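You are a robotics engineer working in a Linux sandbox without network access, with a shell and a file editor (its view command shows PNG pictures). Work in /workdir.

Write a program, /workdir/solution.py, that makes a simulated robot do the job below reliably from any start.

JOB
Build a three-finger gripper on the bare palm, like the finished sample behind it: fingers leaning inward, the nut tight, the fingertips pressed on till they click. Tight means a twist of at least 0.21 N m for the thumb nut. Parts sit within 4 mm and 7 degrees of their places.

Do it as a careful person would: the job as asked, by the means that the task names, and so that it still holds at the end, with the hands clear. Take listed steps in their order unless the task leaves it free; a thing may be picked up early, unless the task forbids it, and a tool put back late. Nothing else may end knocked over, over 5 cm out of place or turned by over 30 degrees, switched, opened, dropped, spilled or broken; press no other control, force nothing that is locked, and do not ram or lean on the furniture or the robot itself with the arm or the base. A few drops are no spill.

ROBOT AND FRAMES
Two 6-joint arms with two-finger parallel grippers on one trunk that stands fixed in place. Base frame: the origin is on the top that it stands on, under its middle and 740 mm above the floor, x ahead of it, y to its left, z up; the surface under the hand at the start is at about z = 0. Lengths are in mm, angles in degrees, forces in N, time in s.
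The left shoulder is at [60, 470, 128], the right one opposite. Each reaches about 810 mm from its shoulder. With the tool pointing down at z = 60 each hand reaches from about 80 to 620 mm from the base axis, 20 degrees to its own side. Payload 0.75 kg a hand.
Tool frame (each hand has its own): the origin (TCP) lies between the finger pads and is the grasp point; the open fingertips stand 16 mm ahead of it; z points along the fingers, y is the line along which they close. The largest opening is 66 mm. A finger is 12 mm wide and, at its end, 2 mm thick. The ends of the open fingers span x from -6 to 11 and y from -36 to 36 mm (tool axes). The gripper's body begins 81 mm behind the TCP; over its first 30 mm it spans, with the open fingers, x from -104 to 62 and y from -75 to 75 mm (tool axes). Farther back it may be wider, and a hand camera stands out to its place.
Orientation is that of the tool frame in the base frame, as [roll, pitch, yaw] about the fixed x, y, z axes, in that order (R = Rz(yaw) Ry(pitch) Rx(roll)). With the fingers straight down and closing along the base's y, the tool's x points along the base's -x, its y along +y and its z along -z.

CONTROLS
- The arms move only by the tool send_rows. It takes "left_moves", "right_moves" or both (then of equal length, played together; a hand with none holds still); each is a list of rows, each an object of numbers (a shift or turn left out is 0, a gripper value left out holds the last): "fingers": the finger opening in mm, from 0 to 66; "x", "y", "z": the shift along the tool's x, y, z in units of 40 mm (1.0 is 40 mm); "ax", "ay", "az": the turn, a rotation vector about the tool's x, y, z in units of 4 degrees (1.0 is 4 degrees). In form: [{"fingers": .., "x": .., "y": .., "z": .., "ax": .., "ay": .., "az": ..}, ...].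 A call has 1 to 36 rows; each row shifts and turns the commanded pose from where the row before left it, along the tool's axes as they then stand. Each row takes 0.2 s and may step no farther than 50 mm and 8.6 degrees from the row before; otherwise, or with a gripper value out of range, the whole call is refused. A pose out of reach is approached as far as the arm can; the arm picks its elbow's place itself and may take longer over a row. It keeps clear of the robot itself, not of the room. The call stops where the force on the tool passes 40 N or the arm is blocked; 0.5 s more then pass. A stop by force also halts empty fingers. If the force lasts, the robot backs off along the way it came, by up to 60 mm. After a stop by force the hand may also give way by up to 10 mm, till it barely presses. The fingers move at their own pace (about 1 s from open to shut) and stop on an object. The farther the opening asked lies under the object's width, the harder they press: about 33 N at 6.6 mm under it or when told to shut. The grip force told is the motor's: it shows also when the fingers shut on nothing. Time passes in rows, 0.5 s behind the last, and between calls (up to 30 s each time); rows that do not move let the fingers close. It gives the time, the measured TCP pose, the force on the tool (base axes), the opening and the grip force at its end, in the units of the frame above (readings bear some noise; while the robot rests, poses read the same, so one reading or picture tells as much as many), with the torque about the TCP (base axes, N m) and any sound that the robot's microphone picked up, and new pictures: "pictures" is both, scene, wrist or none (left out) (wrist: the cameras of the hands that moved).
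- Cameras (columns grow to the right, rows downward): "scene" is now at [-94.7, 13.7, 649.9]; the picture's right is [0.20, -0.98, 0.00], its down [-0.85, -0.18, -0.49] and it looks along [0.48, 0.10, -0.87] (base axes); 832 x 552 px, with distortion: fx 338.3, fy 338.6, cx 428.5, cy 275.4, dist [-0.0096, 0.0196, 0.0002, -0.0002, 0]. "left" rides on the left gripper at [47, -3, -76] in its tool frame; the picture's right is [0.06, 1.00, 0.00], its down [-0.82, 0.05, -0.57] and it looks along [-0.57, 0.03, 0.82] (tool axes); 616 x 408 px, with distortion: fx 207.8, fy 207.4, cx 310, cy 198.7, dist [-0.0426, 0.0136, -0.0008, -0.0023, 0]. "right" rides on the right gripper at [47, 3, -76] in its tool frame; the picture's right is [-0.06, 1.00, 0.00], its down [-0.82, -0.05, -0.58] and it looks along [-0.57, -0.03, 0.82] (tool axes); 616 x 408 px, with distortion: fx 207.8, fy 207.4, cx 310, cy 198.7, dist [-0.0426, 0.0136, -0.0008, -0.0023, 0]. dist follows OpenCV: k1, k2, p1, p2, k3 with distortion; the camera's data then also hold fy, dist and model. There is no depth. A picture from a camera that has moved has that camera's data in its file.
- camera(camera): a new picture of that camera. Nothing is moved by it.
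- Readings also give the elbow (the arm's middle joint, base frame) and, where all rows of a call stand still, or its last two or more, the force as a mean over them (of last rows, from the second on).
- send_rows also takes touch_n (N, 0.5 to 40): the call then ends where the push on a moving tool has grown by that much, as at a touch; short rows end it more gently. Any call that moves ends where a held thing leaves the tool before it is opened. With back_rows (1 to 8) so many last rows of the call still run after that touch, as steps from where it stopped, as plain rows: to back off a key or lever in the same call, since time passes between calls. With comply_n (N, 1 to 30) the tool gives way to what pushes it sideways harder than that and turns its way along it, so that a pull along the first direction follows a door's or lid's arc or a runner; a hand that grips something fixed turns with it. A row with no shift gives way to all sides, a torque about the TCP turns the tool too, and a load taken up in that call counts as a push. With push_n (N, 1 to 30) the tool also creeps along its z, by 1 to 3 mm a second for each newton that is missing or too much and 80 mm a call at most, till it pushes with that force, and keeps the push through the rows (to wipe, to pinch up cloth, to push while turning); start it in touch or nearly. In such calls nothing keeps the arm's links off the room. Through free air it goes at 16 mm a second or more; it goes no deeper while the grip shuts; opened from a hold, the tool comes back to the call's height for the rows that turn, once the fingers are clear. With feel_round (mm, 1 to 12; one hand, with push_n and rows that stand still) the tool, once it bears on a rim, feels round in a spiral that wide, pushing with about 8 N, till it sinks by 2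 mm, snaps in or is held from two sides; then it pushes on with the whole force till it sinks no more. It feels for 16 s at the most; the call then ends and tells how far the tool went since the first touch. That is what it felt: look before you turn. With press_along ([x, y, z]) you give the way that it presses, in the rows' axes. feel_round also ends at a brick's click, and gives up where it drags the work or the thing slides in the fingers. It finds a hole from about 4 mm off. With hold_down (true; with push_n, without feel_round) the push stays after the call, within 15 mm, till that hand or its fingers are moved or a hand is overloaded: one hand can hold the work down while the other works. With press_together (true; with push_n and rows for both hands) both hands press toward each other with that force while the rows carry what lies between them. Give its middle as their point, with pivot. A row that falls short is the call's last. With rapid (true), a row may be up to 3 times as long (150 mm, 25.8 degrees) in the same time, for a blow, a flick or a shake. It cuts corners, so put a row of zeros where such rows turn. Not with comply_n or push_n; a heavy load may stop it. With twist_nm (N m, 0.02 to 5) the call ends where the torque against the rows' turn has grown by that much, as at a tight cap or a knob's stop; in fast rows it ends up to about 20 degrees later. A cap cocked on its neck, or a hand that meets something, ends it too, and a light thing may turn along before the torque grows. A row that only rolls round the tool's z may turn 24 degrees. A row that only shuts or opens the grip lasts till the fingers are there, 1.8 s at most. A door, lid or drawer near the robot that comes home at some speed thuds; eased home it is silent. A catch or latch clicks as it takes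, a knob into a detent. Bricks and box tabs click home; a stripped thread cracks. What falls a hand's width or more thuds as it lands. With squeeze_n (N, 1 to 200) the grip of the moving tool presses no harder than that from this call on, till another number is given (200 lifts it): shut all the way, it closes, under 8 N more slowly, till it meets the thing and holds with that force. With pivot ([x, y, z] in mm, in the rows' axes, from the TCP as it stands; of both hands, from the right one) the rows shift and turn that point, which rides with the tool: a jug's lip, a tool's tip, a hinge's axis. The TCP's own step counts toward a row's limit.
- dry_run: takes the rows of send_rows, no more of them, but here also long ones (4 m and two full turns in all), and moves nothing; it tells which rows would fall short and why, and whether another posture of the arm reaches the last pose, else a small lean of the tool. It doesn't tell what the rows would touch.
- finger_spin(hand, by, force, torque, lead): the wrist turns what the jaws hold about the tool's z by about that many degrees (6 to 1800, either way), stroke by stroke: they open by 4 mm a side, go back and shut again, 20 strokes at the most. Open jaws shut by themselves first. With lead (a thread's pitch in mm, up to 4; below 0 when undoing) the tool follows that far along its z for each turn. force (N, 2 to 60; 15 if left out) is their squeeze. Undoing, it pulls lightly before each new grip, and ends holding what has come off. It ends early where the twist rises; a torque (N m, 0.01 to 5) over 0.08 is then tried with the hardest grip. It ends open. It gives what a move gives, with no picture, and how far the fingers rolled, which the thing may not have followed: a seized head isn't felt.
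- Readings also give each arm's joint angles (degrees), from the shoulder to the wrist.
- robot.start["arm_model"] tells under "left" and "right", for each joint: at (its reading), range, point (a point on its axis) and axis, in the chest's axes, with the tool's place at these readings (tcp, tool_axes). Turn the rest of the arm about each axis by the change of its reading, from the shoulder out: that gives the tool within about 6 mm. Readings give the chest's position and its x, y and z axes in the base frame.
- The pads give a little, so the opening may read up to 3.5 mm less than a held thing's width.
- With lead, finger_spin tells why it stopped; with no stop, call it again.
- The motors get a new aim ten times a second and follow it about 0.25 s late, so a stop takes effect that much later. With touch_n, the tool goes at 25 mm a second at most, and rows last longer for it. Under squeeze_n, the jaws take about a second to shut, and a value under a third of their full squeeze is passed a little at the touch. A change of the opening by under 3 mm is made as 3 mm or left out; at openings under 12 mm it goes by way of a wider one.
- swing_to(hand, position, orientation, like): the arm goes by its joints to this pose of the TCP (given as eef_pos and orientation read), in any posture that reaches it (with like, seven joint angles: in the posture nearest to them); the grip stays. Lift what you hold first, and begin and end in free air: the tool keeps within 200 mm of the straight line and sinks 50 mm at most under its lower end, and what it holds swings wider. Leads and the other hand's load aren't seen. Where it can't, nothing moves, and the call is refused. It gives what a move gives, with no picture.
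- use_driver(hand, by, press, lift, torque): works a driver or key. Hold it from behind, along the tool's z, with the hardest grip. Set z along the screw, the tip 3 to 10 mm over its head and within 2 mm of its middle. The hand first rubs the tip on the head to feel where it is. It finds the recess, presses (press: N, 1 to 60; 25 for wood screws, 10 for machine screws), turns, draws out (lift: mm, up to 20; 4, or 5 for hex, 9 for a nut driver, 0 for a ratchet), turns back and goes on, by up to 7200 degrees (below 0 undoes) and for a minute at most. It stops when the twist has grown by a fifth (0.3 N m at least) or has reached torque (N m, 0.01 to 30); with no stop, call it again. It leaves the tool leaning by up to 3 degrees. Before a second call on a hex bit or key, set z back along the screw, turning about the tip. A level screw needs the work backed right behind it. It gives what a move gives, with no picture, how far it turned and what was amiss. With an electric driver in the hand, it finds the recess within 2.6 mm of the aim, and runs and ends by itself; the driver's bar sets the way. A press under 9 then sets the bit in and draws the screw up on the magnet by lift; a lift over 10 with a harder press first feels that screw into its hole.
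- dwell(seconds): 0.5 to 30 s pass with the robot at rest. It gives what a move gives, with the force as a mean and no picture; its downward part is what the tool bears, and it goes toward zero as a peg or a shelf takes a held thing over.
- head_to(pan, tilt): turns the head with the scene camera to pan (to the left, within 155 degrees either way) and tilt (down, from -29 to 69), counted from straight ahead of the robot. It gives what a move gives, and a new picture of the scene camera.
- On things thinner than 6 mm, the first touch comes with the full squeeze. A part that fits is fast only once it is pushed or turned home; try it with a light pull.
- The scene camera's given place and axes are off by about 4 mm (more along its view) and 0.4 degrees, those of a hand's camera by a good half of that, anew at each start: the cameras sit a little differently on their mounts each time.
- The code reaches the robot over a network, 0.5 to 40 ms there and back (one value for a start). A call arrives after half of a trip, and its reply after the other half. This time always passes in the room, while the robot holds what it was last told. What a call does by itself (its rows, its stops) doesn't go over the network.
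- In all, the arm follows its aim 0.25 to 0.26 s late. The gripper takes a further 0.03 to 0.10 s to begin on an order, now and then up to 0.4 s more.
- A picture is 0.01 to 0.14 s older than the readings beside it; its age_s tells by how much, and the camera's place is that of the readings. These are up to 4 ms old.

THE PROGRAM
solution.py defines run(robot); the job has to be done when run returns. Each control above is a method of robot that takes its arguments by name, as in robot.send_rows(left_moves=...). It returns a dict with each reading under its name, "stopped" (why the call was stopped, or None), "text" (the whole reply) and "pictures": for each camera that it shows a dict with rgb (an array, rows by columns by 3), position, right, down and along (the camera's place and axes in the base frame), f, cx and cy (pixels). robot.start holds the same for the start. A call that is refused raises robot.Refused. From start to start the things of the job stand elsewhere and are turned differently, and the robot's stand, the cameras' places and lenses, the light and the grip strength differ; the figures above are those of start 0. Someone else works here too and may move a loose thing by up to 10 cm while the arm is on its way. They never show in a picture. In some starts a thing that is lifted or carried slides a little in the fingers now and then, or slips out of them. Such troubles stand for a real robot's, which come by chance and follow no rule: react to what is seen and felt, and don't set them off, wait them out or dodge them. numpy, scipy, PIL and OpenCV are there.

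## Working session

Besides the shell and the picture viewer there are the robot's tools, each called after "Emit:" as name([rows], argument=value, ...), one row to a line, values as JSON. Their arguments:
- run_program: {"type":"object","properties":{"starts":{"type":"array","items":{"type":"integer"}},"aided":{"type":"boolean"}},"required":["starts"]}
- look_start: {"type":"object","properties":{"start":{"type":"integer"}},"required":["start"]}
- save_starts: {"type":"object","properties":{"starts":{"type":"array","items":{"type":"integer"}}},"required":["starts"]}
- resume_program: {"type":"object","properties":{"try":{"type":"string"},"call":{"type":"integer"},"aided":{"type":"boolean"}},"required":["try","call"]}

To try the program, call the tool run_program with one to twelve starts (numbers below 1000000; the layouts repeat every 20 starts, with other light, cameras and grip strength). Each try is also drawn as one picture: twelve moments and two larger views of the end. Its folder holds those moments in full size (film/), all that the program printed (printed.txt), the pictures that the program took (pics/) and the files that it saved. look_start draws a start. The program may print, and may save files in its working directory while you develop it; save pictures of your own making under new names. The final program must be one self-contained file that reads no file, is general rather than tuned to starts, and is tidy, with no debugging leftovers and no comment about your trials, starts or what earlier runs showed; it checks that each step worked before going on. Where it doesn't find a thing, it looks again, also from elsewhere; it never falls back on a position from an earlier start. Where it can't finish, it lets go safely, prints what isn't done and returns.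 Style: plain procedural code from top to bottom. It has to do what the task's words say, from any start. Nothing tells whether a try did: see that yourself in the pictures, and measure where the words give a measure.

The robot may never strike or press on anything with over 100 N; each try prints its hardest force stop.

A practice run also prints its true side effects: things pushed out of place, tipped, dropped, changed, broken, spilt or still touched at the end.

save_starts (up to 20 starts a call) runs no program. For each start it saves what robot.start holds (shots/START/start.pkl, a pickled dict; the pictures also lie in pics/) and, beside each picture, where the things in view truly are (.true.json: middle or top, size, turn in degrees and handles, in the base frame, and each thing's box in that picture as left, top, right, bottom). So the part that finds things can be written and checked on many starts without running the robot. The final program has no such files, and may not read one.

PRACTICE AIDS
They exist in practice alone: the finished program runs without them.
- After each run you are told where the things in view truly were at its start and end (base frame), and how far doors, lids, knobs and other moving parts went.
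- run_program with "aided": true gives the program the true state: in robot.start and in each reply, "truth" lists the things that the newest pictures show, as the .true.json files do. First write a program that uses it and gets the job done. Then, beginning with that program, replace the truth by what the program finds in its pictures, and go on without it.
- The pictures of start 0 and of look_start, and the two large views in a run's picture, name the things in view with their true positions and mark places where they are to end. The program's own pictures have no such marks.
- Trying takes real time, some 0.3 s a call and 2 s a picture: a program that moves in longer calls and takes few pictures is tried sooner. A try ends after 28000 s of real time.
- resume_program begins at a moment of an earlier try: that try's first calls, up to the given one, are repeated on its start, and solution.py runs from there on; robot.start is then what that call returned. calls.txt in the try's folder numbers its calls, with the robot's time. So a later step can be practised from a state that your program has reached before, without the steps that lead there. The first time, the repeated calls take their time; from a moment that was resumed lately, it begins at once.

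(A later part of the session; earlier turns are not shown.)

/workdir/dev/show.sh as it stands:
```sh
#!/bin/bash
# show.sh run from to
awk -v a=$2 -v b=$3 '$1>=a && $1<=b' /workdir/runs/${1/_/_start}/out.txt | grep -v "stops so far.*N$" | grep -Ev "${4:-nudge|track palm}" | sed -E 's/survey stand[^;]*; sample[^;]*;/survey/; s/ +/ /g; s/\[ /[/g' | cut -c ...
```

Emit:
run_program(starts=[178,179,187,188,189,190,191,192,193,194])

```text
start 178: the program ran to its end; ended at 937 s after 638 calls; force stops 0; side effects: none; picture: runs/027_start178/film.png
truly, at the start (base frame, mm): gripper palm middle [296.0, 60.0, 48.0], turned -80.0 degrees; clamp plate middle [343.0, 275.0, 11.0], turned 115.0 degrees; knuckle middle [117.0, 217.0, 19.0], turned 175.0 degrees; gripper finger middle [399.0, -83.0, 55.0], turned -88.0 degrees; knuckle middle [301.0, 361.0, 19.0], turned -38.0 degrees; gripper finger middle [400.0, -138.0, 55.0], turned -88.0 degrees; knuckle middle [161.0, 61.0, 19.0], turned 71.0 degrees; gripper finger middle [402.0, -193.0, 55.0], turned -88.0 degrees; thumb nut middle [379.0, 421.0, 8.0], turned -52.0 degrees; rubber fingertip middle [319.0, -72.0, 14.0], turned -124.0 degrees; rubber fingertip middle [328.0, -177.0, 14.0], turned -109.0 degrees; rubber fingertip middle [273.0, -63.0, 14.0], turned -62.0 degrees; finger holder middle [400.0, -142.0, 12.0], turned -88.0 degrees
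truly, at the end (base frame, mm): gripper palm middle [292.0, 49.0, 48.0], turned -69.0 degrees; clamp plate middle [293.0, 49.0, 69.0], turned 73.0 degrees; knuckle middle [330.0, 64.0, 65.0], turned 21.0 degrees; gripper finger middle [334.0, 66.0, 115.0], turned 20.0 degrees; knuckle middle [285.0, 10.0, 65.0], turned -100.0 degrees; gripper finger middle [257.0, 78.0, 115.0], turned 140.0 degrees; knuckle middle [261.0, 75.0, 65.0], turned 140.0 degrees; gripper finger middle [285.0, 5.0, 115.0], turned -99.0 degrees; thumb nut middle [292.0, 49.0, 87.0], turned -109.0 degrees; rubber fingertip middle [286.0, 13.0, 168.0], turned -105.0 degrees; rubber fingertip middle [326.0, 63.0, 168.0], turned -148.0 degrees; rubber fingertip middle [263.0, 73.0, 168.0], turned 33.0 degrees; safety goggles middle [640.0, -440.0, 37.0], turned -77.0 degrees; finger holder middle [399.0, -143.0, 12.0], turned -89.0 degrees
Trouble: the finger is not where it was seen
The gripper is built.

start 179: the program ran to its end; ended at 779 s after 547 calls; force stops 0; side effects: none; picture: runs/027_start179/film.png
truly, at the start (base frame, mm): gripper palm middle [357.0, 111.0, 48.0], turned -87.0 degrees; clamp plate middle [351.0, 313.0, 11.0], turned 38.0 degrees; knuckle middle [127.0, 258.0, 19.0], turned 140.0 degrees; gripper finger middle [349.0, -76.0, 55.0], turned -62.0 degrees; knuckle middle [445.0, 268.0, 19.0], turned -67.0 degrees; gripper finger middle [375.0, -125.0, 55.0], turned -62.0 degrees; knuckle middle [217.0, 116.0, 19.0], turned 95.0 degrees; gripper finger middle [400.0, -174.0, 55.0], turned -62.0 degrees; thumb nut middle [278.0, 414.0, 8.0], turned -7.0 degrees; rubber fingertip middle [209.0, -33.0, 14.0], turned -72.0 degrees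; rubber fingertip middle [192.0, -117.0, 14.0], turned -42.0 degrees; rubber fingertip middle [276.0, -213.0, 14.0], turned -105.0 degrees; finger holder middle [376.0, -128.0, 12.0], turned -62.0 degrees
truly, at the end (base frame, mm): gripper palm middle [355.0, 112.0, 48.0], turned -87.0 degrees; clamp plate middle [355.0, 111.0, 69.0], turned 40.0 degrees; knuckle middle [336.0, 76.0, 65.0], turned -117.0 degrees; gripper finger middle [400.0, 113.0, 115.0], turned 3.0 degrees; knuckle middle [395.0, 113.0, 65.0], turned 3.0 degrees; gripper finger middle [331.0, 149.0, 115.0], turned 123.0 degrees; knuckle middle [333.0, 146.0, 65.0], turned 123.0 degrees; gripper finger middle [334.0, 72.0, 115.0], turned -118.0 degrees; thumb nut middle [355.0, 112.0, 87.0], turned -60.0 degrees; rubber fingertip middle [335.0, 143.0, 168.0], turned -55.0 degrees; rubber fingertip middle [338.0, 80.0, 168.0], turned -11.0 degrees; rubber fingertip middle [392.0, 113.0, 168.0], turned -97.0 degrees; safety goggles middle [640.0, -440.0, 37.0], turned -77.0 degrees; finger holder middle [376.0, -128.0, 12.0], turned -62.0 degrees
The gripper is built.

start 187: the program ran to its end; ended at 739 s after 509 calls; force stops 0; side effects: none; picture: runs/027_start187/film.png
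truly, at the start (base frame, mm): gripper palm middle [159.0, 70.0, 48.0], turned -92.0 degrees; clamp plate middle [258.0, -69.0, 11.0], turned 177.0 degrees; knuckle middle [155.0, 206.0, 19.0], turned -42.0 degrees; gripper finger middle [280.0, -178.0, 55.0], turned -73.0 degrees; knuckle middle [86.0, -64.0, 19.0], turned -140.0 degrees; gripper finger middle [296.0, -231.0, 55.0], turned -73.0 degrees; knuckle middle [20.0, 108.0, 19.0], turned -56.0 degrees; gripper finger middle [312.0, -283.0, 55.0], turned -73.0 degrees; thumb nut middle [311.0, 275.0, 8.0], turned -27.0 degrees; rubber fingertip middle [96.0, -172.0, 14.0], turned -90.0 degrees; rubber fingertip middle [194.0, -201.0, 14.0], turned 102.0 degrees; rubber fingertip middle [175.0, -284.0, 14.0], turned -106.0 degrees; finger holder middle [297.0, -234.0, 12.0], turned -73.0 degrees
truly, at the end (base frame, mm): gripper palm middle [158.0, 71.0, 48.0], turned -93.0 degrees; clamp plate middle [158.0, 70.0, 69.0], turned 177.0 degrees; knuckle middle [136.0, 37.0, 65.0], turned -123.0 degrees; gripper finger middle [134.0, 33.0, 115.0], turned -123.0 degrees; knuckle middle [139.0, 106.0, 65.0], turned 117.0 degrees; gripper finger middle [137.0, 111.0, 115.0], turned 117.0 degrees; knuckle middle [199.0, 69.0, 65.0], turned -3.0 degrees; gripper finger middle [203.0, 69.0, 115.0], turned -3.0 degrees; thumb nut middle [158.0, 71.0, 87.0], turned -78.0 degrees; rubber fingertip middle [138.0, 40.0, 168.0], turned 176.0 degrees; rubber fingertip middle [195.0, 70.0, 168.0], turned 54.0 degrees; rubber fingertip middle [141.0, 103.0, 168.0], turned 132.0 degrees; safety goggles middle [490.0, -540.0, 37.0], turned -77.0 degrees; calculator middle [490.0, 540.0, 10.0], turned -91.0 degrees;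 finger holder middle [296.0, -236.0, 12.0], turned -74.0 degrees
The gripper is built.

start 188: the program ran to its end; ended at 762 s after 525 calls; force stops 0; side effects: none; picture: runs/027_start188/film.png
truly, at the start (base frame, mm): gripper palm middle [260.0, 52.0, 48.0], turned 80.0 degrees; clamp plate middle [298.0, 186.0, 11.0], turned -4.0 degrees; knuckle middle [193.0, 181.0, 19.0], turned 75.0 degrees; gripper finger middle [422.0, -73.0, 55.0], turned -87.0 degrees; knuckle middle [237.0, -83.0, 19.0], turned -100.0 degrees; gripper finger middle [424.0, -127.0, 55.0], turned -87.0 degrees; knuckle middle [215.0, 330.0, 19.0], turned -88.0 degrees; gripper finger middle [427.0, -182.0, 55.0], turned -87.0 degrees; thumb nut middle [281.0, 322.0, 8.0], turned -98.0 degrees; rubber fingertip middle [269.0, -161.0, 14.0], turned -110.0 degrees; rubber fingertip middle [323.0, -198.0, 14.0], turned -56.0 degrees; rubber fingertip middle [112.0, -166.0, 14.0], turned -81.0 degrees; finger holder middle [424.0, -131.0, 12.0], turned -87.0 degrees
truly, at the end (base frame, mm): gripper palm middle [259.0, 53.0, 48.0], turned 78.0 degrees; clamp plate middle [259.0, 54.0, 69.0], turned 1.0 degrees; knuckle middle [286.0, 83.0, 65.0], turned 48.0 degrees; gripper finger middle [215.0, 63.0, 115.0], turned 169.0 degrees; knuckle middle [219.0, 62.0, 65.0], turned 168.0 degrees; gripper finger middle [273.0, 11.0, 115.0], turned -72.0 degrees; knuckle middle [272.0, 15.0, 65.0], turned -72.0 degrees; gripper finger middle [289.0, 86.0, 115.0], turned 49.0 degrees; thumb nut middle [259.0, 53.0, 87.0], turned -164.0 degrees; rubber fingertip middle [270.0, 19.0, 168.0], turned 179.0 degrees; rubber fingertip middle [223.0, 61.0, 168.0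], turned -26.0 degrees; rubber fingertip middle [283.0, 79.0, 168.0], turned -44.0 degrees; safety goggles middle [590.0, -540.0, 37.0], turned -77.0 degrees; calculator middle [590.0, 540.0, 10.0], turned -91.0 degrees
The gripper is built.

start 189: the program ran to its end; ended at 719 s after 486 calls; force stops 0; side effects: none; picture: runs/027_start189/film.png
truly, at the start (base frame, mm): gripper palm middle [262.0, -126.0, 48.0], turned -122.0 degrees; clamp plate middle [154.0, 42.0, 11.0], turned 28.0 degrees; knuckle middle [281.0, 72.0, 19.0], turned -24.0 degrees; gripper finger middle [303.0, -279.0, 55.0], turned -78.0 degrees; knuckle middle [134.0, 166.0, 19.0], turned -142.0 degrees; gripper finger middle [315.0, -333.0, 55.0], turned -78.0 degrees; knuckle middle [341.0, 223.0, 19.0], turned -121.0 degrees; gripper finger middle [326.0, -387.0, 55.0], turned -78.0 degrees; thumb nut middle [323.0, 165.0, 8.0], turned -8.0 degrees; rubber fingertip middle [119.0, -144.0, 14.0], turned 158.0 degrees; rubber fingertip middle [220.0, -324.0, 14.0], turned -76.0 degrees; rubber fingertip middle [137.0, -284.0, 14.0], turned -85.0 degrees; finger holder middle [315.0, -336.0, 12.0], turned -78.0 degrees; calculator middle [590.0, 440.0, 10.0], turned -91.0 degrees
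truly, at the end (base frame, mm): gripper palm middle [262.0, -127.0, 48.0], turned -122.0 degrees; clamp plate middle [262.0, -126.0, 69.0], turned 12.0 degrees; knuckle middle [296.0, -148.0, 65.0], turned -32.0 degrees; gripper finger middle [223.0, -147.0, 115.0], turned -152.0 degrees; knuckle middle [227.0, -145.0, 65.0], turned -152.0 degrees; gripper finger middle [300.0, -150.0, 115.0], turned -32.0 degrees; knuckle middle [263.0, -86.0, 65.0], turned 88.0 degrees; gripper finger middle [263.0, -82.0, 115.0], turned 88.0 degrees; thumb nut middle [262.0, -127.0, 87.0], turned 3.0 degrees; rubber fingertip middle [230.0, -143.0, 168.0], turned 110.0 degrees; rubber fingertip middle [292.0, -146.0, 168.0], turned -61.0 degrees; rubber fingertip middle [263.0, -90.0, 168.0], turned -57.0 degrees; finger holder middle [314.0, -337.0, 12.0], turned -78.0 degrees; safety goggles middle [590.0, -640.0, 37.0], turned -77.0 degrees; calculator middle [590.0, 440.0, 10.0], turned -91.0 degrees
Trouble: the palm is not where it was seen
The gripper is built.

start 190: the program ran to its end; ended at 918 s after 639 calls; force stops 0; side effects: none; picture: runs/027_start190/film.png
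truly, at the start (base frame, mm): gripper palm middle [279.0, -46.0, 48.0], turned -45.0 degrees; clamp plate middle [229.0, 285.0, 11.0], turned 28.0 degrees; knuckle middle [404.0, -187.0, 19.0], turned 82.0 degrees; gripper finger middle [347.0, -292.0, 55.0], turned -89.0 degrees; knuckle middle [445.0, 59.0, 19.0], turned -100.0 degrees; gripper finger middle [348.0, -346.0, 55.0], turned -89.0 degrees; knuckle middle [283.0, 124.0, 19.0], turned 26.0 degrees; gripper finger middle [348.0, -401.0, 55.0], turned -89.0 degrees; thumb nut middle [452.0, 240.0, 8.0], turned 39.0 degrees; rubber fingertip middle [206.0, -264.0, 14.0], turned 174.0 degrees; rubber fingertip middle [147.0, -322.0, 14.0], turned -43.0 degrees; rubber fingertip middle [269.0, -314.0, 14.0], turned -151.0 degrees; finger holder middle [348.0, -350.0, 12.0], turned -89.0 degrees; safety goggles middle [640.0, -640.0, 37.0], turned -77.0 degrees
truly, at the end (base frame, mm): gripper palm middle [354.0, -29.0, 48.0], turned -47.0 degrees; clamp plate middle [354.0, -29.0, 69.0], turned -36.0 degrees; knuckle middle [315.0, -18.0, 65.0], turned 163.0 degrees; gripper finger middle [365.0, -73.0, 115.0], turned -78.0 degrees; knuckle middle [363.0, -69.0, 65.0], turned -77.0 degrees; gripper finger middle [311.0, -16.0, 115.0], turned 164.0 degrees; knuckle middle [384.0, -2.0, 65.0], turned 43.0 degrees; gripper finger middle [387.0, 1.0, 115.0], turned 43.0 degrees; thumb nut middle [354.0, -29.0, 87.0], turned -24.0 degrees; rubber fingertip middle [363.0, -65.0, 168.0], turned 83.0 degrees; rubber fingertip middle [383.0, 4.0, 171.0], turned 100.0 degrees; rubber fingertip middle [320.0, -19.0, 168.0], turned -60.0 degrees; finger holder middle [348.0, -350.0, 12.0], turned -89.0 degrees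; calculator middle [640.0, 440.0, 10.0], turned -91.0 degrees; safety goggles middle [640.0, -640.0, 37.0], turned -77.0 degrees
Trouble: the palm is not where it was seen
Trouble: the right arm falls short of its aim
Trouble: the tip does not sit in its seat
Trouble: the tip is not where it was seen
Trouble: the tip is not where it was seen
The gripper is built.

start 191: the program ran to its end; ended at 1128 s after 729 calls; force stops 0; side effects: none; picture: runs/027_start191/film.png
truly, at the start (base frame, mm): gripper palm middle [342.0, -79.0, 48.0], turned -110.0 degrees; clamp plate middle [190.0, -24.0, 11.0], turned 31.0 degrees; knuckle middle [465.0, 77.0, 19.0], turned 17.0 degrees; gripper finger middle [365.0, -244.0, 55.0], turned -101.0 degrees; knuckle middle [187.0, 133.0, 19.0], turned 57.0 degrees; gripper finger middle [354.0, -298.0, 55.0], turned -101.0 degrees; knuckle middle [372.0, 176.0, 19.0], turned 145.0 degrees; gripper finger middle [343.0, -352.0, 55.0], turned -101.0 degrees; thumb nut middle [248.0, 94.0, 8.0], turned 92.0 degrees; rubber fingertip middle [192.0, -237.0, 14.0], turned -66.0 degrees; rubber fingertip middle [144.0, -217.0, 14.0], turned -58.0 degrees; rubber fingertip middle [231.0, -357.0, 14.0], turned -79.0 degrees; finger holder middle [353.0, -302.0, 12.0], turned -101.0 degrees; safety goggles middle [640.0, -590.0, 37.0], turned -77.0 degrees
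truly, at the end (base frame, mm): gripper palm middle [341.0, -81.0, 48.0], turned -110.0 degrees; clamp plate middle [342.0, -81.0, 69.0], turned 25.0 degrees; knuckle middle [379.0, -94.0, 65.0], turned -20.0 degrees; gripper finger middle [306.0, -109.0, 115.0], turned -141.0 degrees; knuckle middle [310.0, -106.0, 65.0], turned -140.0 degrees; gripper finger middle [384.0, -96.0, 115.0], turned -20.0 degrees; knuckle middle [335.0, -41.0, 65.0], turned 100.0 degrees; gripper finger middle [334.0, -36.0, 115.0], turned 100.0 degrees; thumb nut middle [341.0, -81.0, 87.0], turned 54.0 degrees; rubber fingertip middle [313.0, -104.0, 168.0], turned -87.0 degrees; rubber fingertip middle [376.0, -93.0, 168.0], turned -79.0 degrees; rubber fingertip middle [335.0, -44.0, 168.0], turned 113.0 degrees; finger holder middle [350.0, -304.0, 12.0], turned -101.0 degrees; safety goggles middle [640.0, -590.0, 37.0], turned -77.0 degrees; calculator middle [640.0, 490.0, 10.0], turned -91.0 degrees
Trouble: the right arm stopped in row 7 (right hand): the held thing left the tool; the commanded pose is now the measured one
Trouble: the tip does not go onto its peg
Trouble: the tip does not go onto its peg
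The gripper is built.

start 192: the program ran to its end; ended at 708 s after 484 calls; force stops 0; side effects: none; picture: runs/027_start192/film.png
truly, at the start (base frame, mm): gripper palm middle [275.0, -131.0, 48.0], turned -61.0 degrees; clamp plate middle [142.0, 47.0, 11.0], turned 1.0 degrees; knuckle middle [82.0, 150.0, 19.0], turned -108.0 degrees; gripper finger middle [398.0, -298.0, 55.0], turned -112.0 degrees; knuckle middle [398.0, 172.0, 19.0], turned 24.0 degrees; gripper finger middle [377.0, -349.0, 55.0], turned -112.0 degrees; knuckle middle [333.0, -3.0, 19.0], turned 171.0 degrees; gripper finger middle [357.0, -400.0, 55.0], turned -112.0 degrees; thumb nut middle [304.0, 261.0, 8.0], turned 90.0 degrees; rubber fingertip middle [262.0, -277.0, 14.0], turned -64.0 degrees; rubber fingertip middle [140.0, -272.0, 14.0], turned -116.0 degrees; rubber fingertip middle [180.0, -335.0, 14.0], turned -78.0 degrees; finger holder middle [376.0, -353.0, 12.0], turned -112.0 degrees; calculator middle [590.0, 440.0, 10.0], turned -91.0 degrees
truly, at the end (base frame, mm): gripper palm middle [274.0, -132.0, 48.0], turned -61.0 degrees; clamp plate middle [274.0, -131.0, 69.0], turned -16.0 degrees; knuckle middle [273.0, -172.0, 65.0], turned -91.0 degrees; gripper finger middle [273.0, -176.0, 115.0], turned -92.0 degrees; knuckle middle [310.0, -112.0, 65.0], turned 29.0 degrees; gripper finger middle [236.0, -108.0, 115.0], turned 149.0 degrees; knuckle middle [240.0, -111.0, 65.0], turned 149.0 degrees; gripper finger middle [314.0, -110.0, 115.0], turned 28.0 degrees; thumb nut middle [274.0, -132.0, 87.0], turned -79.0 degrees; rubber fingertip middle [243.0, -113.0, 168.0], turned -52.0 degrees; rubber fingertip middle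 [306.0, -114.0, 168.0], turned -167.0 degrees; rubber fingertip middle [273.0, -168.0, 168.0], turned -34.0 degrees; finger holder middle [374.0, -353.0, 12.0], turned -112.0 degrees; safety goggles middle [590.0, -640.0, 37.0], turned -77.0 degrees; calculator middle [590.0, 440.0, 10.0], turned -91.0 degrees
Trouble: the right arm stopped in row 1 (right hand): the held thing left the tool; the commanded pose is now the measured one
The gripper is built.

start 193: the program ran to its end; ended at 707 s after 495 calls; force stops 0; side effects: none; picture: runs/027_start193/film.png
truly, at the start (base frame, mm): gripper palm middle [362.0, -106.0, 48.0], turned 160.0 degrees; clamp plate middle [49.0, 162.0, 11.0], turned 72.0 degrees; knuckle middle [184.0, -120.0, 19.0], turned -140.0 degrees; gripper finger middle [315.0, -247.0, 55.0], turned -73.0 degrees; knuckle middle [295.0, 117.0, 19.0], turned 112.0 degrees; gripper finger middle [331.0, -300.0, 55.0], turned -73.0 degrees; knuckle middle [170.0, 188.0, 19.0], turned 14.0 degrees; gripper finger middle [348.0, -352.0, 55.0], turned -73.0 degrees; thumb nut middle [371.0, 186.0, 8.0], turned -89.0 degrees; rubber fingertip middle [233.0, -227.0, 14.0], turned -77.0 degrees; rubber fingertip middle [127.0, -293.0, 14.0], turned -89.0 degrees; rubber fingertip middle [232.0, -290.0, 14.0], turned 0.0 degrees; finger holder middle [332.0, -303.0, 12.0], turned -73.0 degrees
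truly, at the end (base frame, mm): gripper palm middle [361.0, -107.0, 48.0], turned 159.0 degrees; clamp plate middle [361.0, -107.0, 69.0], turned 35.0 degrees; knuckle middle [346.0, -145.0, 65.0], turned -111.0 degrees; gripper finger middle [345.0, -149.0, 115.0], turned -111.0 degrees; knuckle middle [336.0, -76.0, 65.0], turned 129.0 degrees; gripper finger middle [333.0, -72.0, 115.0], turned 130.0 degrees; knuckle middle [401.0, -101.0, 65.0], turned 9.0 degrees; gripper finger middle [406.0, -100.0, 115.0], turned 9.0 degrees; thumb nut middle [361.0, -107.0, 87.0], turned 171.0 degrees; rubber fingertip middle [339.0, -79.0, 168.0], turned -81.0 degrees; rubber fingertip middle [397.0, -102.0, 168.0], turned -80.0 degrees; rubber fingertip middle [348.0, -142.0, 168.0], turned 25.0 degrees; finger holder middle [331.0, -304.0, 12.0], turned -73.0 degrees; safety goggles middle [590.0, -640.0, 37.0], turned -77.0 degrees; calculator middle [590.0, 440.0, 10.0], turned -91.0 degrees
The gripper is built.

start 194: the program ran to its end; ended at 761 s after 525 calls; force stops 0; side effects: none; picture: runs/027_start194/film.png
truly, at the start (base frame, mm): gripper palm middle [293.0, 17.0, 48.0], turned -66.0 degrees; clamp plate middle [253.0, 284.0, 11.0], turned -88.0 degrees; knuckle middle [1.0, 185.0, 19.0], turned -78.0 degrees; gripper finger middle [320.0, -153.0, 55.0], turned -88.0 degrees; knuckle middle [355.0, 431.0, 19.0], turned -145.0 degrees; gripper finger middle [323.0, -208.0, 55.0], turned -88.0 degrees; knuckle middle [167.0, 34.0, 19.0], turned -100.0 degrees; gripper finger middle [325.0, -263.0, 55.0], turned -88.0 degrees; thumb nut middle [347.0, 226.0, 8.0], turned -86.0 degrees; rubber fingertip middle [201.0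, -104.0, 14.0], turned -95.0 degrees; rubber fingertip middle [248.0, -172.0, 14.0], turned -21.0 degrees; rubber fingertip middle [108.0, -151.0, 14.0], turned -152.0 degrees; finger holder middle [323.0, -212.0, 12.0], turned -88.0 degrees
truly, at the end (base frame, mm): gripper palm middle [292.0, 18.0, 48.0], turned -67.0 degrees; clamp plate middle [292.0, 18.0, 69.0], turned -111.0 degrees; knuckle middle [329.0, 34.0, 65.0], turned 23.0 degrees; gripper finger middle [286.0, -26.0, 115.0], turned -98.0 degrees; knuckle middle [260.0, 43.0, 65.0], turned 143.0 degrees; gripper finger middle [333.0, 36.0, 115.0], turned 23.0 degrees; knuckle middle [286.0, -22.0, 65.0], turned -97.0 degrees; gripper finger middle [256.0, 46.0, 115.0], turned 143.0 degrees; thumb nut middle [292.0, 18.0, 87.0], turned -144.0 degrees; rubber fingertip middle [326.0, 32.0, 168.0], turned -74.0 degrees; rubber fingertip middle [263.0, 41.0, 168.0], turned -58.0 degrees; rubber fingertip middle [287.0, -18.0, 168.0], turned 149.0 degrees; safety goggles middle [590.0, -490.0, 37.0], turned -77.0 degrees; finger holder middle [321.0, -214.0, 12.0], turned -89.0 degrees; calculator middle [590.0, 590.0, 10.0], turned -91.0 degrees
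Trouble: the knuckle is not where it was seen
The gripper is built.
```

```bash
cd /workdir && grep -n "plan tip\|TROUBLE\|press_home\|inspect" runs/027_start190/out.txt | cut -c1-200; dev/show.sh 027_190 440 530 "nudge|track palm" 200 | head -120
```

```text
12: 12  TROUBLE in calibrate : the palm is not where it was seen
401:453 plan tip right pitch 15 w 22.0 cost 2.47 from [ 280.93 -310.33   -0.  ] to [325.24 -17.11 155.73] seat tilt 0>0 4.0s real 668s
431:483 plan tip right pitch 15 w 22.0 cost 2.8 from [ 217.98 -260.92   -0.  ] to [369.87 -62.17 154.99] seat tilt 0>1 3.7s real 726s
461:514 plan tip right pitch 15 w 22.0 cost 5.36 from [ 159.66 -319.62   -0.01] to [386.27  -2.07 155.29] seat tilt 0>0 1.4s real 784s
467:521  TROUBLE in send : the right arm falls short of its aim
470:526 plan tip right pitch 15 w 22.0 cost 5.6 from [ 157.05 -323.71   -0.33] to [386.27  -2.07 155.29] seat tilt 0>0 1.4s real 803s
512:571   TROUBLE in check_seated : the tip does not sit in its seat
517:583  TROUBLE in first_look : the tip is not where it was seen
522:591  TROUBLE in first_look : the tip is not where it was seen
525:596 inspect
536:605 press_home
553:627 inspect
440 lower 31.7 at [0.46 0.07 31.27] rot [-0.05 0.07 -0.06] F [4.8 7.3 2. ]
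441 lower 25.3 at [0.44 0.19 24.67] rot [-0.05 0.07 -0.07] F [4.7 5.8 1.4]
442 grip share 0.68 amt 70 change [0.18 -0.39 -0.12] vs plan [0.81 -0.11 -1.97 0.15 -0.38 -0.31] open 17.0
443 lower 21 at [0.18 0.11 22.37] rot [-0.56 -0.06 0.48] F [3.9 6. 1.5]
444 lower 17.9 at [-0.59 0.74 17.37] rot [-0.66 -0.19 -0.16] F [4.3 6.4 0.9]
445 lower 12.9 at [0.61 -0.37 12. ] rot [-0.55 0.1 -0.12] F [2. 2.8 -0.8]
446 lower 6.0 at [0.04 -0.37 3.27] rot [-0.54 -0.05 -0.06] F [5.7 6.9 1. ]
447 lower -2.7 at [0.33 -0.28 0.23] rot [-0.99 0.35 -0.18] F [4.7 6.3 3.9]
448 lower -4 at [-0.03 -0.45 1.49] rot [-0.75 -0.14 0.19] F [-3.6 -4.2 -1.2]
449 lower -4 at [0.41 -0.35 0.25] rot [-0.35 0.02 0.18] F [-2.9 -3.6 2.3]
450 lower -4 at [0.47 -0.05 0.18] rot [-0.23 0.3 0.03] F [-3.1 -4.6 6.2]
450 let_go
453 seatfit finger share 0.78 cover 0.86 [-0.16 -0.26 1.16 0.12 -0.21 0.58] True
453 SEATED finger None
453 plan tip right pitch 15 w 22.0 cost 2.47 from [280.93 -310.33 -0. ] to [325.24 -17.11 155.73] seat tilt 0>0 4.0s real 668s
456 track tip share 1.00 amt 45 cover 0.72 [-2.64 -2.31 -0.02 0.06 -0.1 0. ]
456 first tip share 1.00 [278. -313. 13.] tilt 0
456 pick
458 track tip share 0.99 amt 53 cover 0.66 [0.09 -0.07 -0.02 0.06 0.04 0. ]
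464 grip share 0.77 amt 28 change [-0.2 -1.16 0.75] vs plan [0.23 0.02 -0.93 -0.1 0.65 0.03] open 20.0
464 mount
465 line_up
466 grip share 0.78 amt 29 change [0.26 -0.02 -0.44] vs plan [0.5 -0.09 -0.95 -0.25 0.21 0.07] open 20.0
469 lower 18.2 at [-0.24 -0.69 17.49] rot [-0.01 -0.11 0.05] F [3.9 5.2 1.1]
470 grip share 0.93 amt 35 change [0.25 -0.43 0.16] vs plan [0.75 -0.17 -1.37 -0.8 0.36 0.22] open 20.8
471 lower 12 at [-0.3 -0.7 10.43] rot [-0.1 -0.67 -0.11] F [2.4 6.2 1.8]
472 lower 6.4 at [0.51 -0.4 9.24] rot [-0.7 -0.28 0.09] F [2.8 4.8 3.5]
473 lower 5.2 at [0.68 -0.58 8.11] rot [-1.02 -0.03 0.29] F [3. 4.7 6.2]
474 lower 4.1 at [0.56 0.28 6.81] rot [-1.55 0.25 -0.12] F [2.4 3.7 6.2]
475 lower 2.8 at [0.48 0.07 6.61] rot [-1.51 0.33 -0.09] F [0.8 2.5 7.3]
476 lower 2.6 at [-0.29 -0.04 6.29] rot [-1.5 0.11 -0.04] F [-0.6 -1.2 7.3]
477 lower 2.3 at [0.03 -0.41 5.26] rot [-1.28 0.11 -0.11] F [-0.6 -1.6 7.4]
478 lower 1.3 at [-0.22 -0.23 4.44] rot [-1.23 -0.02 -0.04] F [-1. -2.8 11.1]
479 keys [('heard', 'snap')]
479 >> send_rows {} heard: snap
479 lower 0.4 at [0.54 -0.28 0.75] rot [-0.77 -0.22 -0.33] F [-1.1 -4.2 10.9]
480 let_go
483 seatfit tip share 1.00 cover 0.82 [0.78 0.62 -0.72 0.61 -0.23 0.02] True
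483 SEATED tip None
483 plan tip right pitch 15 w 22.0 cost 2.8 from [217.98 -260.92 -0. ] to [369.87 -62.17 154.99] seat tilt 0>1 3.7s real 726s
486 track tip share 1.00 amt 43 cover 0.60 [-3.81 -2.96 -0.04 0.18 -0.06 0.01]
486 first tip share 1.00 [214. -264. 13.] tilt 0
486 pick
488 track tip share 1.00 amt 53 cover 0.70 [0.02 0.31 0. -0.09 -0.15 -0. ]
494 grip share 0.91 amt 33 change [-0.25 -0.85 0.21] vs plan [0.05 -0.12 -0.99 -0.12 -0.13 0.03] open 20.2
494 mount
495 line_up
496 grip share 0.88 amt 32 change [0.34 -0.19 -0.04] vs plan [0.4 -0.13 -1.18 -0.21 -0.17 0.06] open 20.2
499 lower 20.1 at [-0.05 -0.59 19.6 ] rot [-0.13 0.11 0.1 ] F [3.6 5. 1. ]
500 lower 16 at [-0.09 -0.6 13.82] rot [-0.35 0.08 0.15] F [4.8 5.1 0.5]
501 grip share 0.99 amt 38 change [0.22 -0.53 0.47] vs plan [0.6 -0.18 -1.71 -0.34 0.3 0.09] open 20.8
502 lower 12 at [0.91 -0.23 14.04] rot [-0.67 -0.33 -0.07] F [3. 4.6 0.7]
503 lower 11 at [-0.1 -1.2 9.03] rot [-0.31 0.14 -0.06] F [3.9 4.9 2.1]
504 lower 5.0 at [-0.7 -1.18 7.05] rot [-0.86 0.61 -0.13] F [3.8 4.3 5.1]
505 lower 3.0 at [-1.49 -1.83 7.65] rot [-0.44 0.28 0.22] F [-2.3 -3.2 0.9]
506 lower 3.7 at [-0.22 -0.25 6.04] rot [-0.3 0.25 0.25] F [-1.5 -3.3 3.4]
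507 lower 2.0 at [0.57 0.36 5.5 ] rot [-0.02 0.2 0.1 ] F [-1.7 -3.5 6.1]
508 lower 1.5 at [0.68 1.18 4.92] rot [-0.07 0.3 -0.2 ] F [-1.2 -1.5 9.4]
509 lower 0.9 at [1.01 0.7 3.73] rot [-0.05 0.42 0.11] F [0.8 2.4 13.2]
510 >> send_rows {} heard: snap
510 lower -0.3 at [0.19 0.84 -0.26] rot [-0.11 0.49 -0. ] F [1.4 2.6 17.5]
511 let_go
514 seatfit tip share 1.00 cover 0.84 [0.61 -0.61 -0.92 -0.5 -0.17 0.01] True
514 SEATED tip None
514 plan tip right pitch 15 w 22.0 cost 5.36 from [159.66 -319.62 -0.01] to [386.27 -2.07 155.29] seat tilt 0>0 1.4s real 784s
517 track tip share 1.00 amt 46 cover 0.64 [-2.67 -4.13 -0.06 0.24 -0.24 0.02]
517 first tip share 1.00 [157. -324. 13.] tilt 0
517 pick
519 track tip share 1.00 amt 53 cover 0.70 [0.06 0.03 -0.19 0.1 -0.12 -0. ]
521 >> send_rows {} right hand out of reach, approached as far as the arm can: row 1 (row 1: the arm would meet the robot's body; short by 3.0 mm and 0.0 degrees)
521 TROUBLE in send : the right arm falls short of its aim
521 back_off
526 survey palm 359 -26 44/0; plate* 360 -26 44/0; knuckle* 313 -13 165/0; knuckle* 394 7 45/0; knuckle* 371 -74 -76/0; nut* 360 -27 44/0; holder 357 -349 91/0; finger* 394 6 45/0; finger* 314 -12 166
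526 plan tip right pitch 15 w 22.0 cost 5.6 from [157.05 -323.71 -0.33] to [386.27 -2.07 155.29] seat tilt 0>0 1.4s real 803s
529 track tip share 1.00 amt 43 cover 0.82 [-0.37 0.38 -0.01 -0.34 0.27 -0.05]
529 first tip share 1.00 [157. -323. 13.] tilt 0
529 pick
```

```bash
cd /workdir && dev/show.sh 027_190 531 640 "track palm" 200 | head -120
```

```text
531 track tip share 1.00 amt 45 cover 0.83 [0.13 0.23 -0.09 0.18 -0.09 -0. ]
533 nudge [0.71 0.38 -2.9 ] -> [0.65 0.27 1.32 0.09 -0.33 0.06] F [0. 1.2 1.9]
534 nudge [-0. -0.84 -3.51] -> [0.04 -0.14 -0.37 -0.42 0.01 0.12] F [0.1 1.3 2.2]
537 grip share 0.90 amt 31 change [-0.8 0.28 0.13] vs plan [-0.85 0.01 0.68 0.1 0.49 0.03] open 20.0
537 mount
538 line_up
540 grip share 0.91 amt 34 change [-0.15 0.04 0.42] vs plan [-1. -0.14 0.73 -0.24 0.91 -0.06] open 20.8
543 lower 21.1 at [0.54 -0.72 21.23] rot [-0.19 -0.03 0.2 ] F [4.4 7.5 2.5]
544 lower 16 at [0.29 -0.58 16.14] rot [0.08 0.27 -0.04] F [2.8 6.7 1.6]
545 grip share 0.89 amt 32 change [-0.17 0.16 0.25] vs plan [-1.16 -0.19 0.89 -0.09 1.16 -0.02] open 20.8
546 lower 12 at [-0.49 0.21 10.33] rot [0.3 0.37 -0.28] F [3.3 5. 0.9]
547 lower 6.3 at [-0.52 -0.41 8.7 ] rot [0.03 0.54 0.08] F [4.2 6.9 3.4]
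548 lower 4.7 at [0.53 0.07 8.39] rot [-0.45 1.06 0.35] F [3.2 6.4 4.2]
549 lower 4.4 at [0.26 -0.25 8.35] rot [-0.63 1.18 0.12] F [3.3 5.1 6.8]
550 lower 4.4 at [-0.46 -0.43 8.06] rot [-0.62 1.19 -0.28] F [2.1 4.5 11.5]
551 lower 4.1 at [-1.2 -1.19 8.33] rot [-0.02 0.63 -0.02] F [-3.8 -6.2 2.2]
552 lower 4.3 at [-0.49 0.04 8.35] rot [-0.08 0.7 0.18] F [-4.2 -5. 5.5]
553 lower 4.4 at [0.33 1.06 8.58] rot [-0.14 0.78 0.28] F [-1.8 -5.1 7.4]
554 lower 4.6 at [0.88 1.07 8.51] rot [-0.1 0.93 -0. ] F [0.3 0.8 12.4]
555 lower 4.5 at [0.67 0.82 8.28] rot [0.03 0.9 0.02] F [-0.9 -1.2 12.8]
556 lower 4.3 at [0.31 -0.12 6.05] rot [0.07 0.33 0.06] F [0.9 2.3 15.4]
557 lower 2.1 at [0.3 0.03 1.81] rot [-0.06 0. -0. ] F [-0.3 1.6 18.5]
558 lower -2.2 at [0.76 0.63 1.56] rot [-0.58 0.26 -0.07] F [0.4 0.9 20.9]
559 lower -2.4 at [-0.01 -0.88 1.15] rot [-0.37 -0.08 0.13] F [-0.6 0. 21.7]
560 lower -2.9 at [0.51 0.25 0.84] rot [-0.7 0.06 0.09] F [1.9 2.6 24.2]
561 lower -3.2 at [0.41 0.05 0.64] rot [-0.34 0.41 -0.02] F [-0.6 -1.9 22.2]
562 lower -3.4 at [0.2 -0.2 0.41] rot [-0.21 0.38 0. ] F [-1. -1.4 24.4]
563 lower -3.6 at [0.62 0.38 -0.23] rot [-0.4 0.49 -0.02] F [0.9 0.7 28.1]
564 lower -4.2 at [-0.57 0.52 -5.72] rot [0.07 -0.03 -0.1 ] F [-0.9 -2.5 24.9]
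565 lower -9.7 at [-0.25 0.95 -5.8 ] rot [0.01 0.05 -0.1 ] F [-0.6 0.2 28.7]
566 lower -9.8 at [-1.55 1.1 -14.62] rot [0.57 -0.06 -0.44] F [-0.1 2.2 26.6]
567 grip share 0.90 amt 25 change [-12.52 -5.53 24.03] vs plan [-13.21 -0.02 -4.24 -0.07 25.19 -0. ] open 18.9
568 let_go
571 seatfit tip share 0.19 cover 0.85 [0.47 -0.09 -1.39 0.05 0.22 0. ] False
571 TROUBLE in check_seated : the tip does not sit in its seat
571 back_off
580 survey palm 359 -27 44/0; plate* 360 -27 44/0; knuckle* 313 -14 165/0; knuckle* 394 7 45/0; knuckle* 371 -74 -76/0; nut* 359 -27 44/0; holder 357 -349 91/0; finger* 394 6 45/0; finger* 314 -13 166
580 examine
583 track tip share 0.36 amt 15 cover 0.00 [-22.95 -4.76 -4.56 -1.2 0.74 17.4 ]
583 TROUBLE in first_look : the tip is not where it was seen
583 back_off
588 survey palm 359 -27 44/0; plate* 360 -27 44/0; knuckle* 313 -14 165/0; knuckle* 394 7 45/0; knuckle* 371 -74 -76/0; nut* 359 -27 44/0; holder 357 -349 91/0; finger* 394 6 45/0; finger* 314 -13 166
588 examine
591 track tip share 0.37 amt 14 cover 0.00 [-20.94 3.95 -7.62 0.69 0.12 0.54]
591 TROUBLE in first_look : the tip is not where it was seen
591 back_off
596 survey palm 359 -27 44/0; plate* 360 -27 44/0; knuckle* 313 -14 165/0; knuckle* 394 7 45/0; knuckle* 371 -74 -76/0; nut* 359 -27 44/0; holder 357 -349 91/0; finger* 394 6 45/0; finger* 314 -13 166
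596 inspect
604 seatfit finger share 0.65 cover 0.59 [0.24 -0.04 0.74 0.13 -0.14 -0.74] True
604 seatfit tip share 1.00 cover 0.81 [-0.18 -0.02 0.08 0.06 -0.16 0.01] True
604 seatfit tip share 1.00 cover 0.84 [0.4 -0.15 -0.57 -0.12 -0.29 -0. ] True
604 seatfit tip share 0.78 cover 0.74 [-0.01 -0.4 8.76 0.42 0.12 0.01] True
604 seatfit tip share 0.92 cover 0.83 [0.04 0.33 10.53 0.8 0.44 0.01] True
604 seatfit tip share 0.66 cover 0.83 [0.35 -0.31 10.18 0.51 0.37 0. ] True
605 look_around
605 press_home
612 nudge [0.18 0.08 -4.02] -> [0.13 -0. 1.37 0.29 0.03 -0.25] F [4.9 -5.8 1.9]
613 nudge [0.15 -0.01 -4.03] -> [0.43 -0.22 -2.38 0.61 0.45 -0.02] F [2.9 -5. 3.7]
614 nudge [0.43 -0.22 -4.07] -> [0.45 0.2 -3. 1.02 0.71 0.4 ] F [2.5 -5.3 5.9]
615 nudge [0.45 0.2 -4.12] -> [0.34 0.44 -3.49 1.57 0.97 0.19] F [2.2 -4.6 6.5]
616 nudge [0.34 0.44 -4.18] -> [0.56 0.02 -3.47 1.54 0.85 0.04] F [1.6 -2.6 8.2]
617 nudge [0.56 0.02 -4.17] -> [0.05 -0.49 -3.99 1.55 0.85 -0.26] F [-1.4 0.3 6.2]
618 nudge [0.05 -0.49 -4.17] -> [0.23 -1.6 -1.39 -0.03 0.15 0.03] F [-3.6 5.5 4.8]
619 nudge [0.24 -1.61 -4. ] -> [-0.28 -0.07 -3.43 0.06 0.2 0.03] F [-4.2 5.4 6.8]
620 nudge [-0.28 -0.07 -4.01] -> [-0.35 1. -3.72 0.31 0.16 0.13] F [-2.3 1.7 9.6]
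621 nudge [-0.35 1. -4.03] -> [0.11 0.47 -3.8 0.29 -0.17 -0.12] F [-4.7 5.3 10.6]
622 nudge [0.11 0.47 -4.02] -> [0.52 -0. -3.79 -0.01 -0.26 -0.08] F [-6.3 4.8 12.1]
623 nudge [0.52 -0. -3.99] -> [-0.15 1.62 -3.96 0.34 0.28 0.49] F [-0.7 1. 18.3]
624 nudge [-0.15 1.62 -4.04] -> [-0.26 2.07 -3.87 0.51 0.39 0.4 ] F [-2.1 -1. 23.9]
625 nudge [-0.26 2.07 -4.06] -> [0.13 1.45 -3.87 0.5 0.27 -0.15] F [-2.1 -1.1 25.1]
626 nudge [0.13 1.45 -4.05] -> [0.41 0.63 -3.96 0.45 0.35 -0.29] F [-4.1 -0.9 28.3]
627 inspect
636 seatfit tip share 1.00 cover 0.88 [0.04 0.02 0.47 0.24 -0.07 0. ] True
636 seatfit tip share 0.46 cover 0.69 [0.01 0.43 12.91 -0.2 0.03 -0. ] True
636 seatfit tip share 1.00 cover 0.91 [0.33 -0.46 -0.02 -0.52 0.01 0.01] True
637 back_off
639 END real 1044s clock 917.6
```

```bash
cd /workdir && ls runs/027_start190/ | grep -E "^f(545|567|571|604|636)"; H=330 python3 dev/pic.py 027_190:f545:grip 027_190:f567:grip 027_190:f571:seat 027_190:f604:seat 027_190:f636:seat
```

```text
f545_122_grip.jpg
f545_123_palm.jpg
f567_124_grip.jpg
f567_125_palm.jpg
f571_126_palm.jpg
f571_127_seat.jpg
f604_132_palm.jpg
f604_133_seat.jpg
f604_134_seat.jpg
f604_135_seat.jpg
f604_136_seat.jpg
f604_137_seat.jpg
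f604_138_seat.jpg
f636_142_palm.jpg
f636_143_seat.jpg
f636_144_seat.jpg
f636_145_seat.jpg
```

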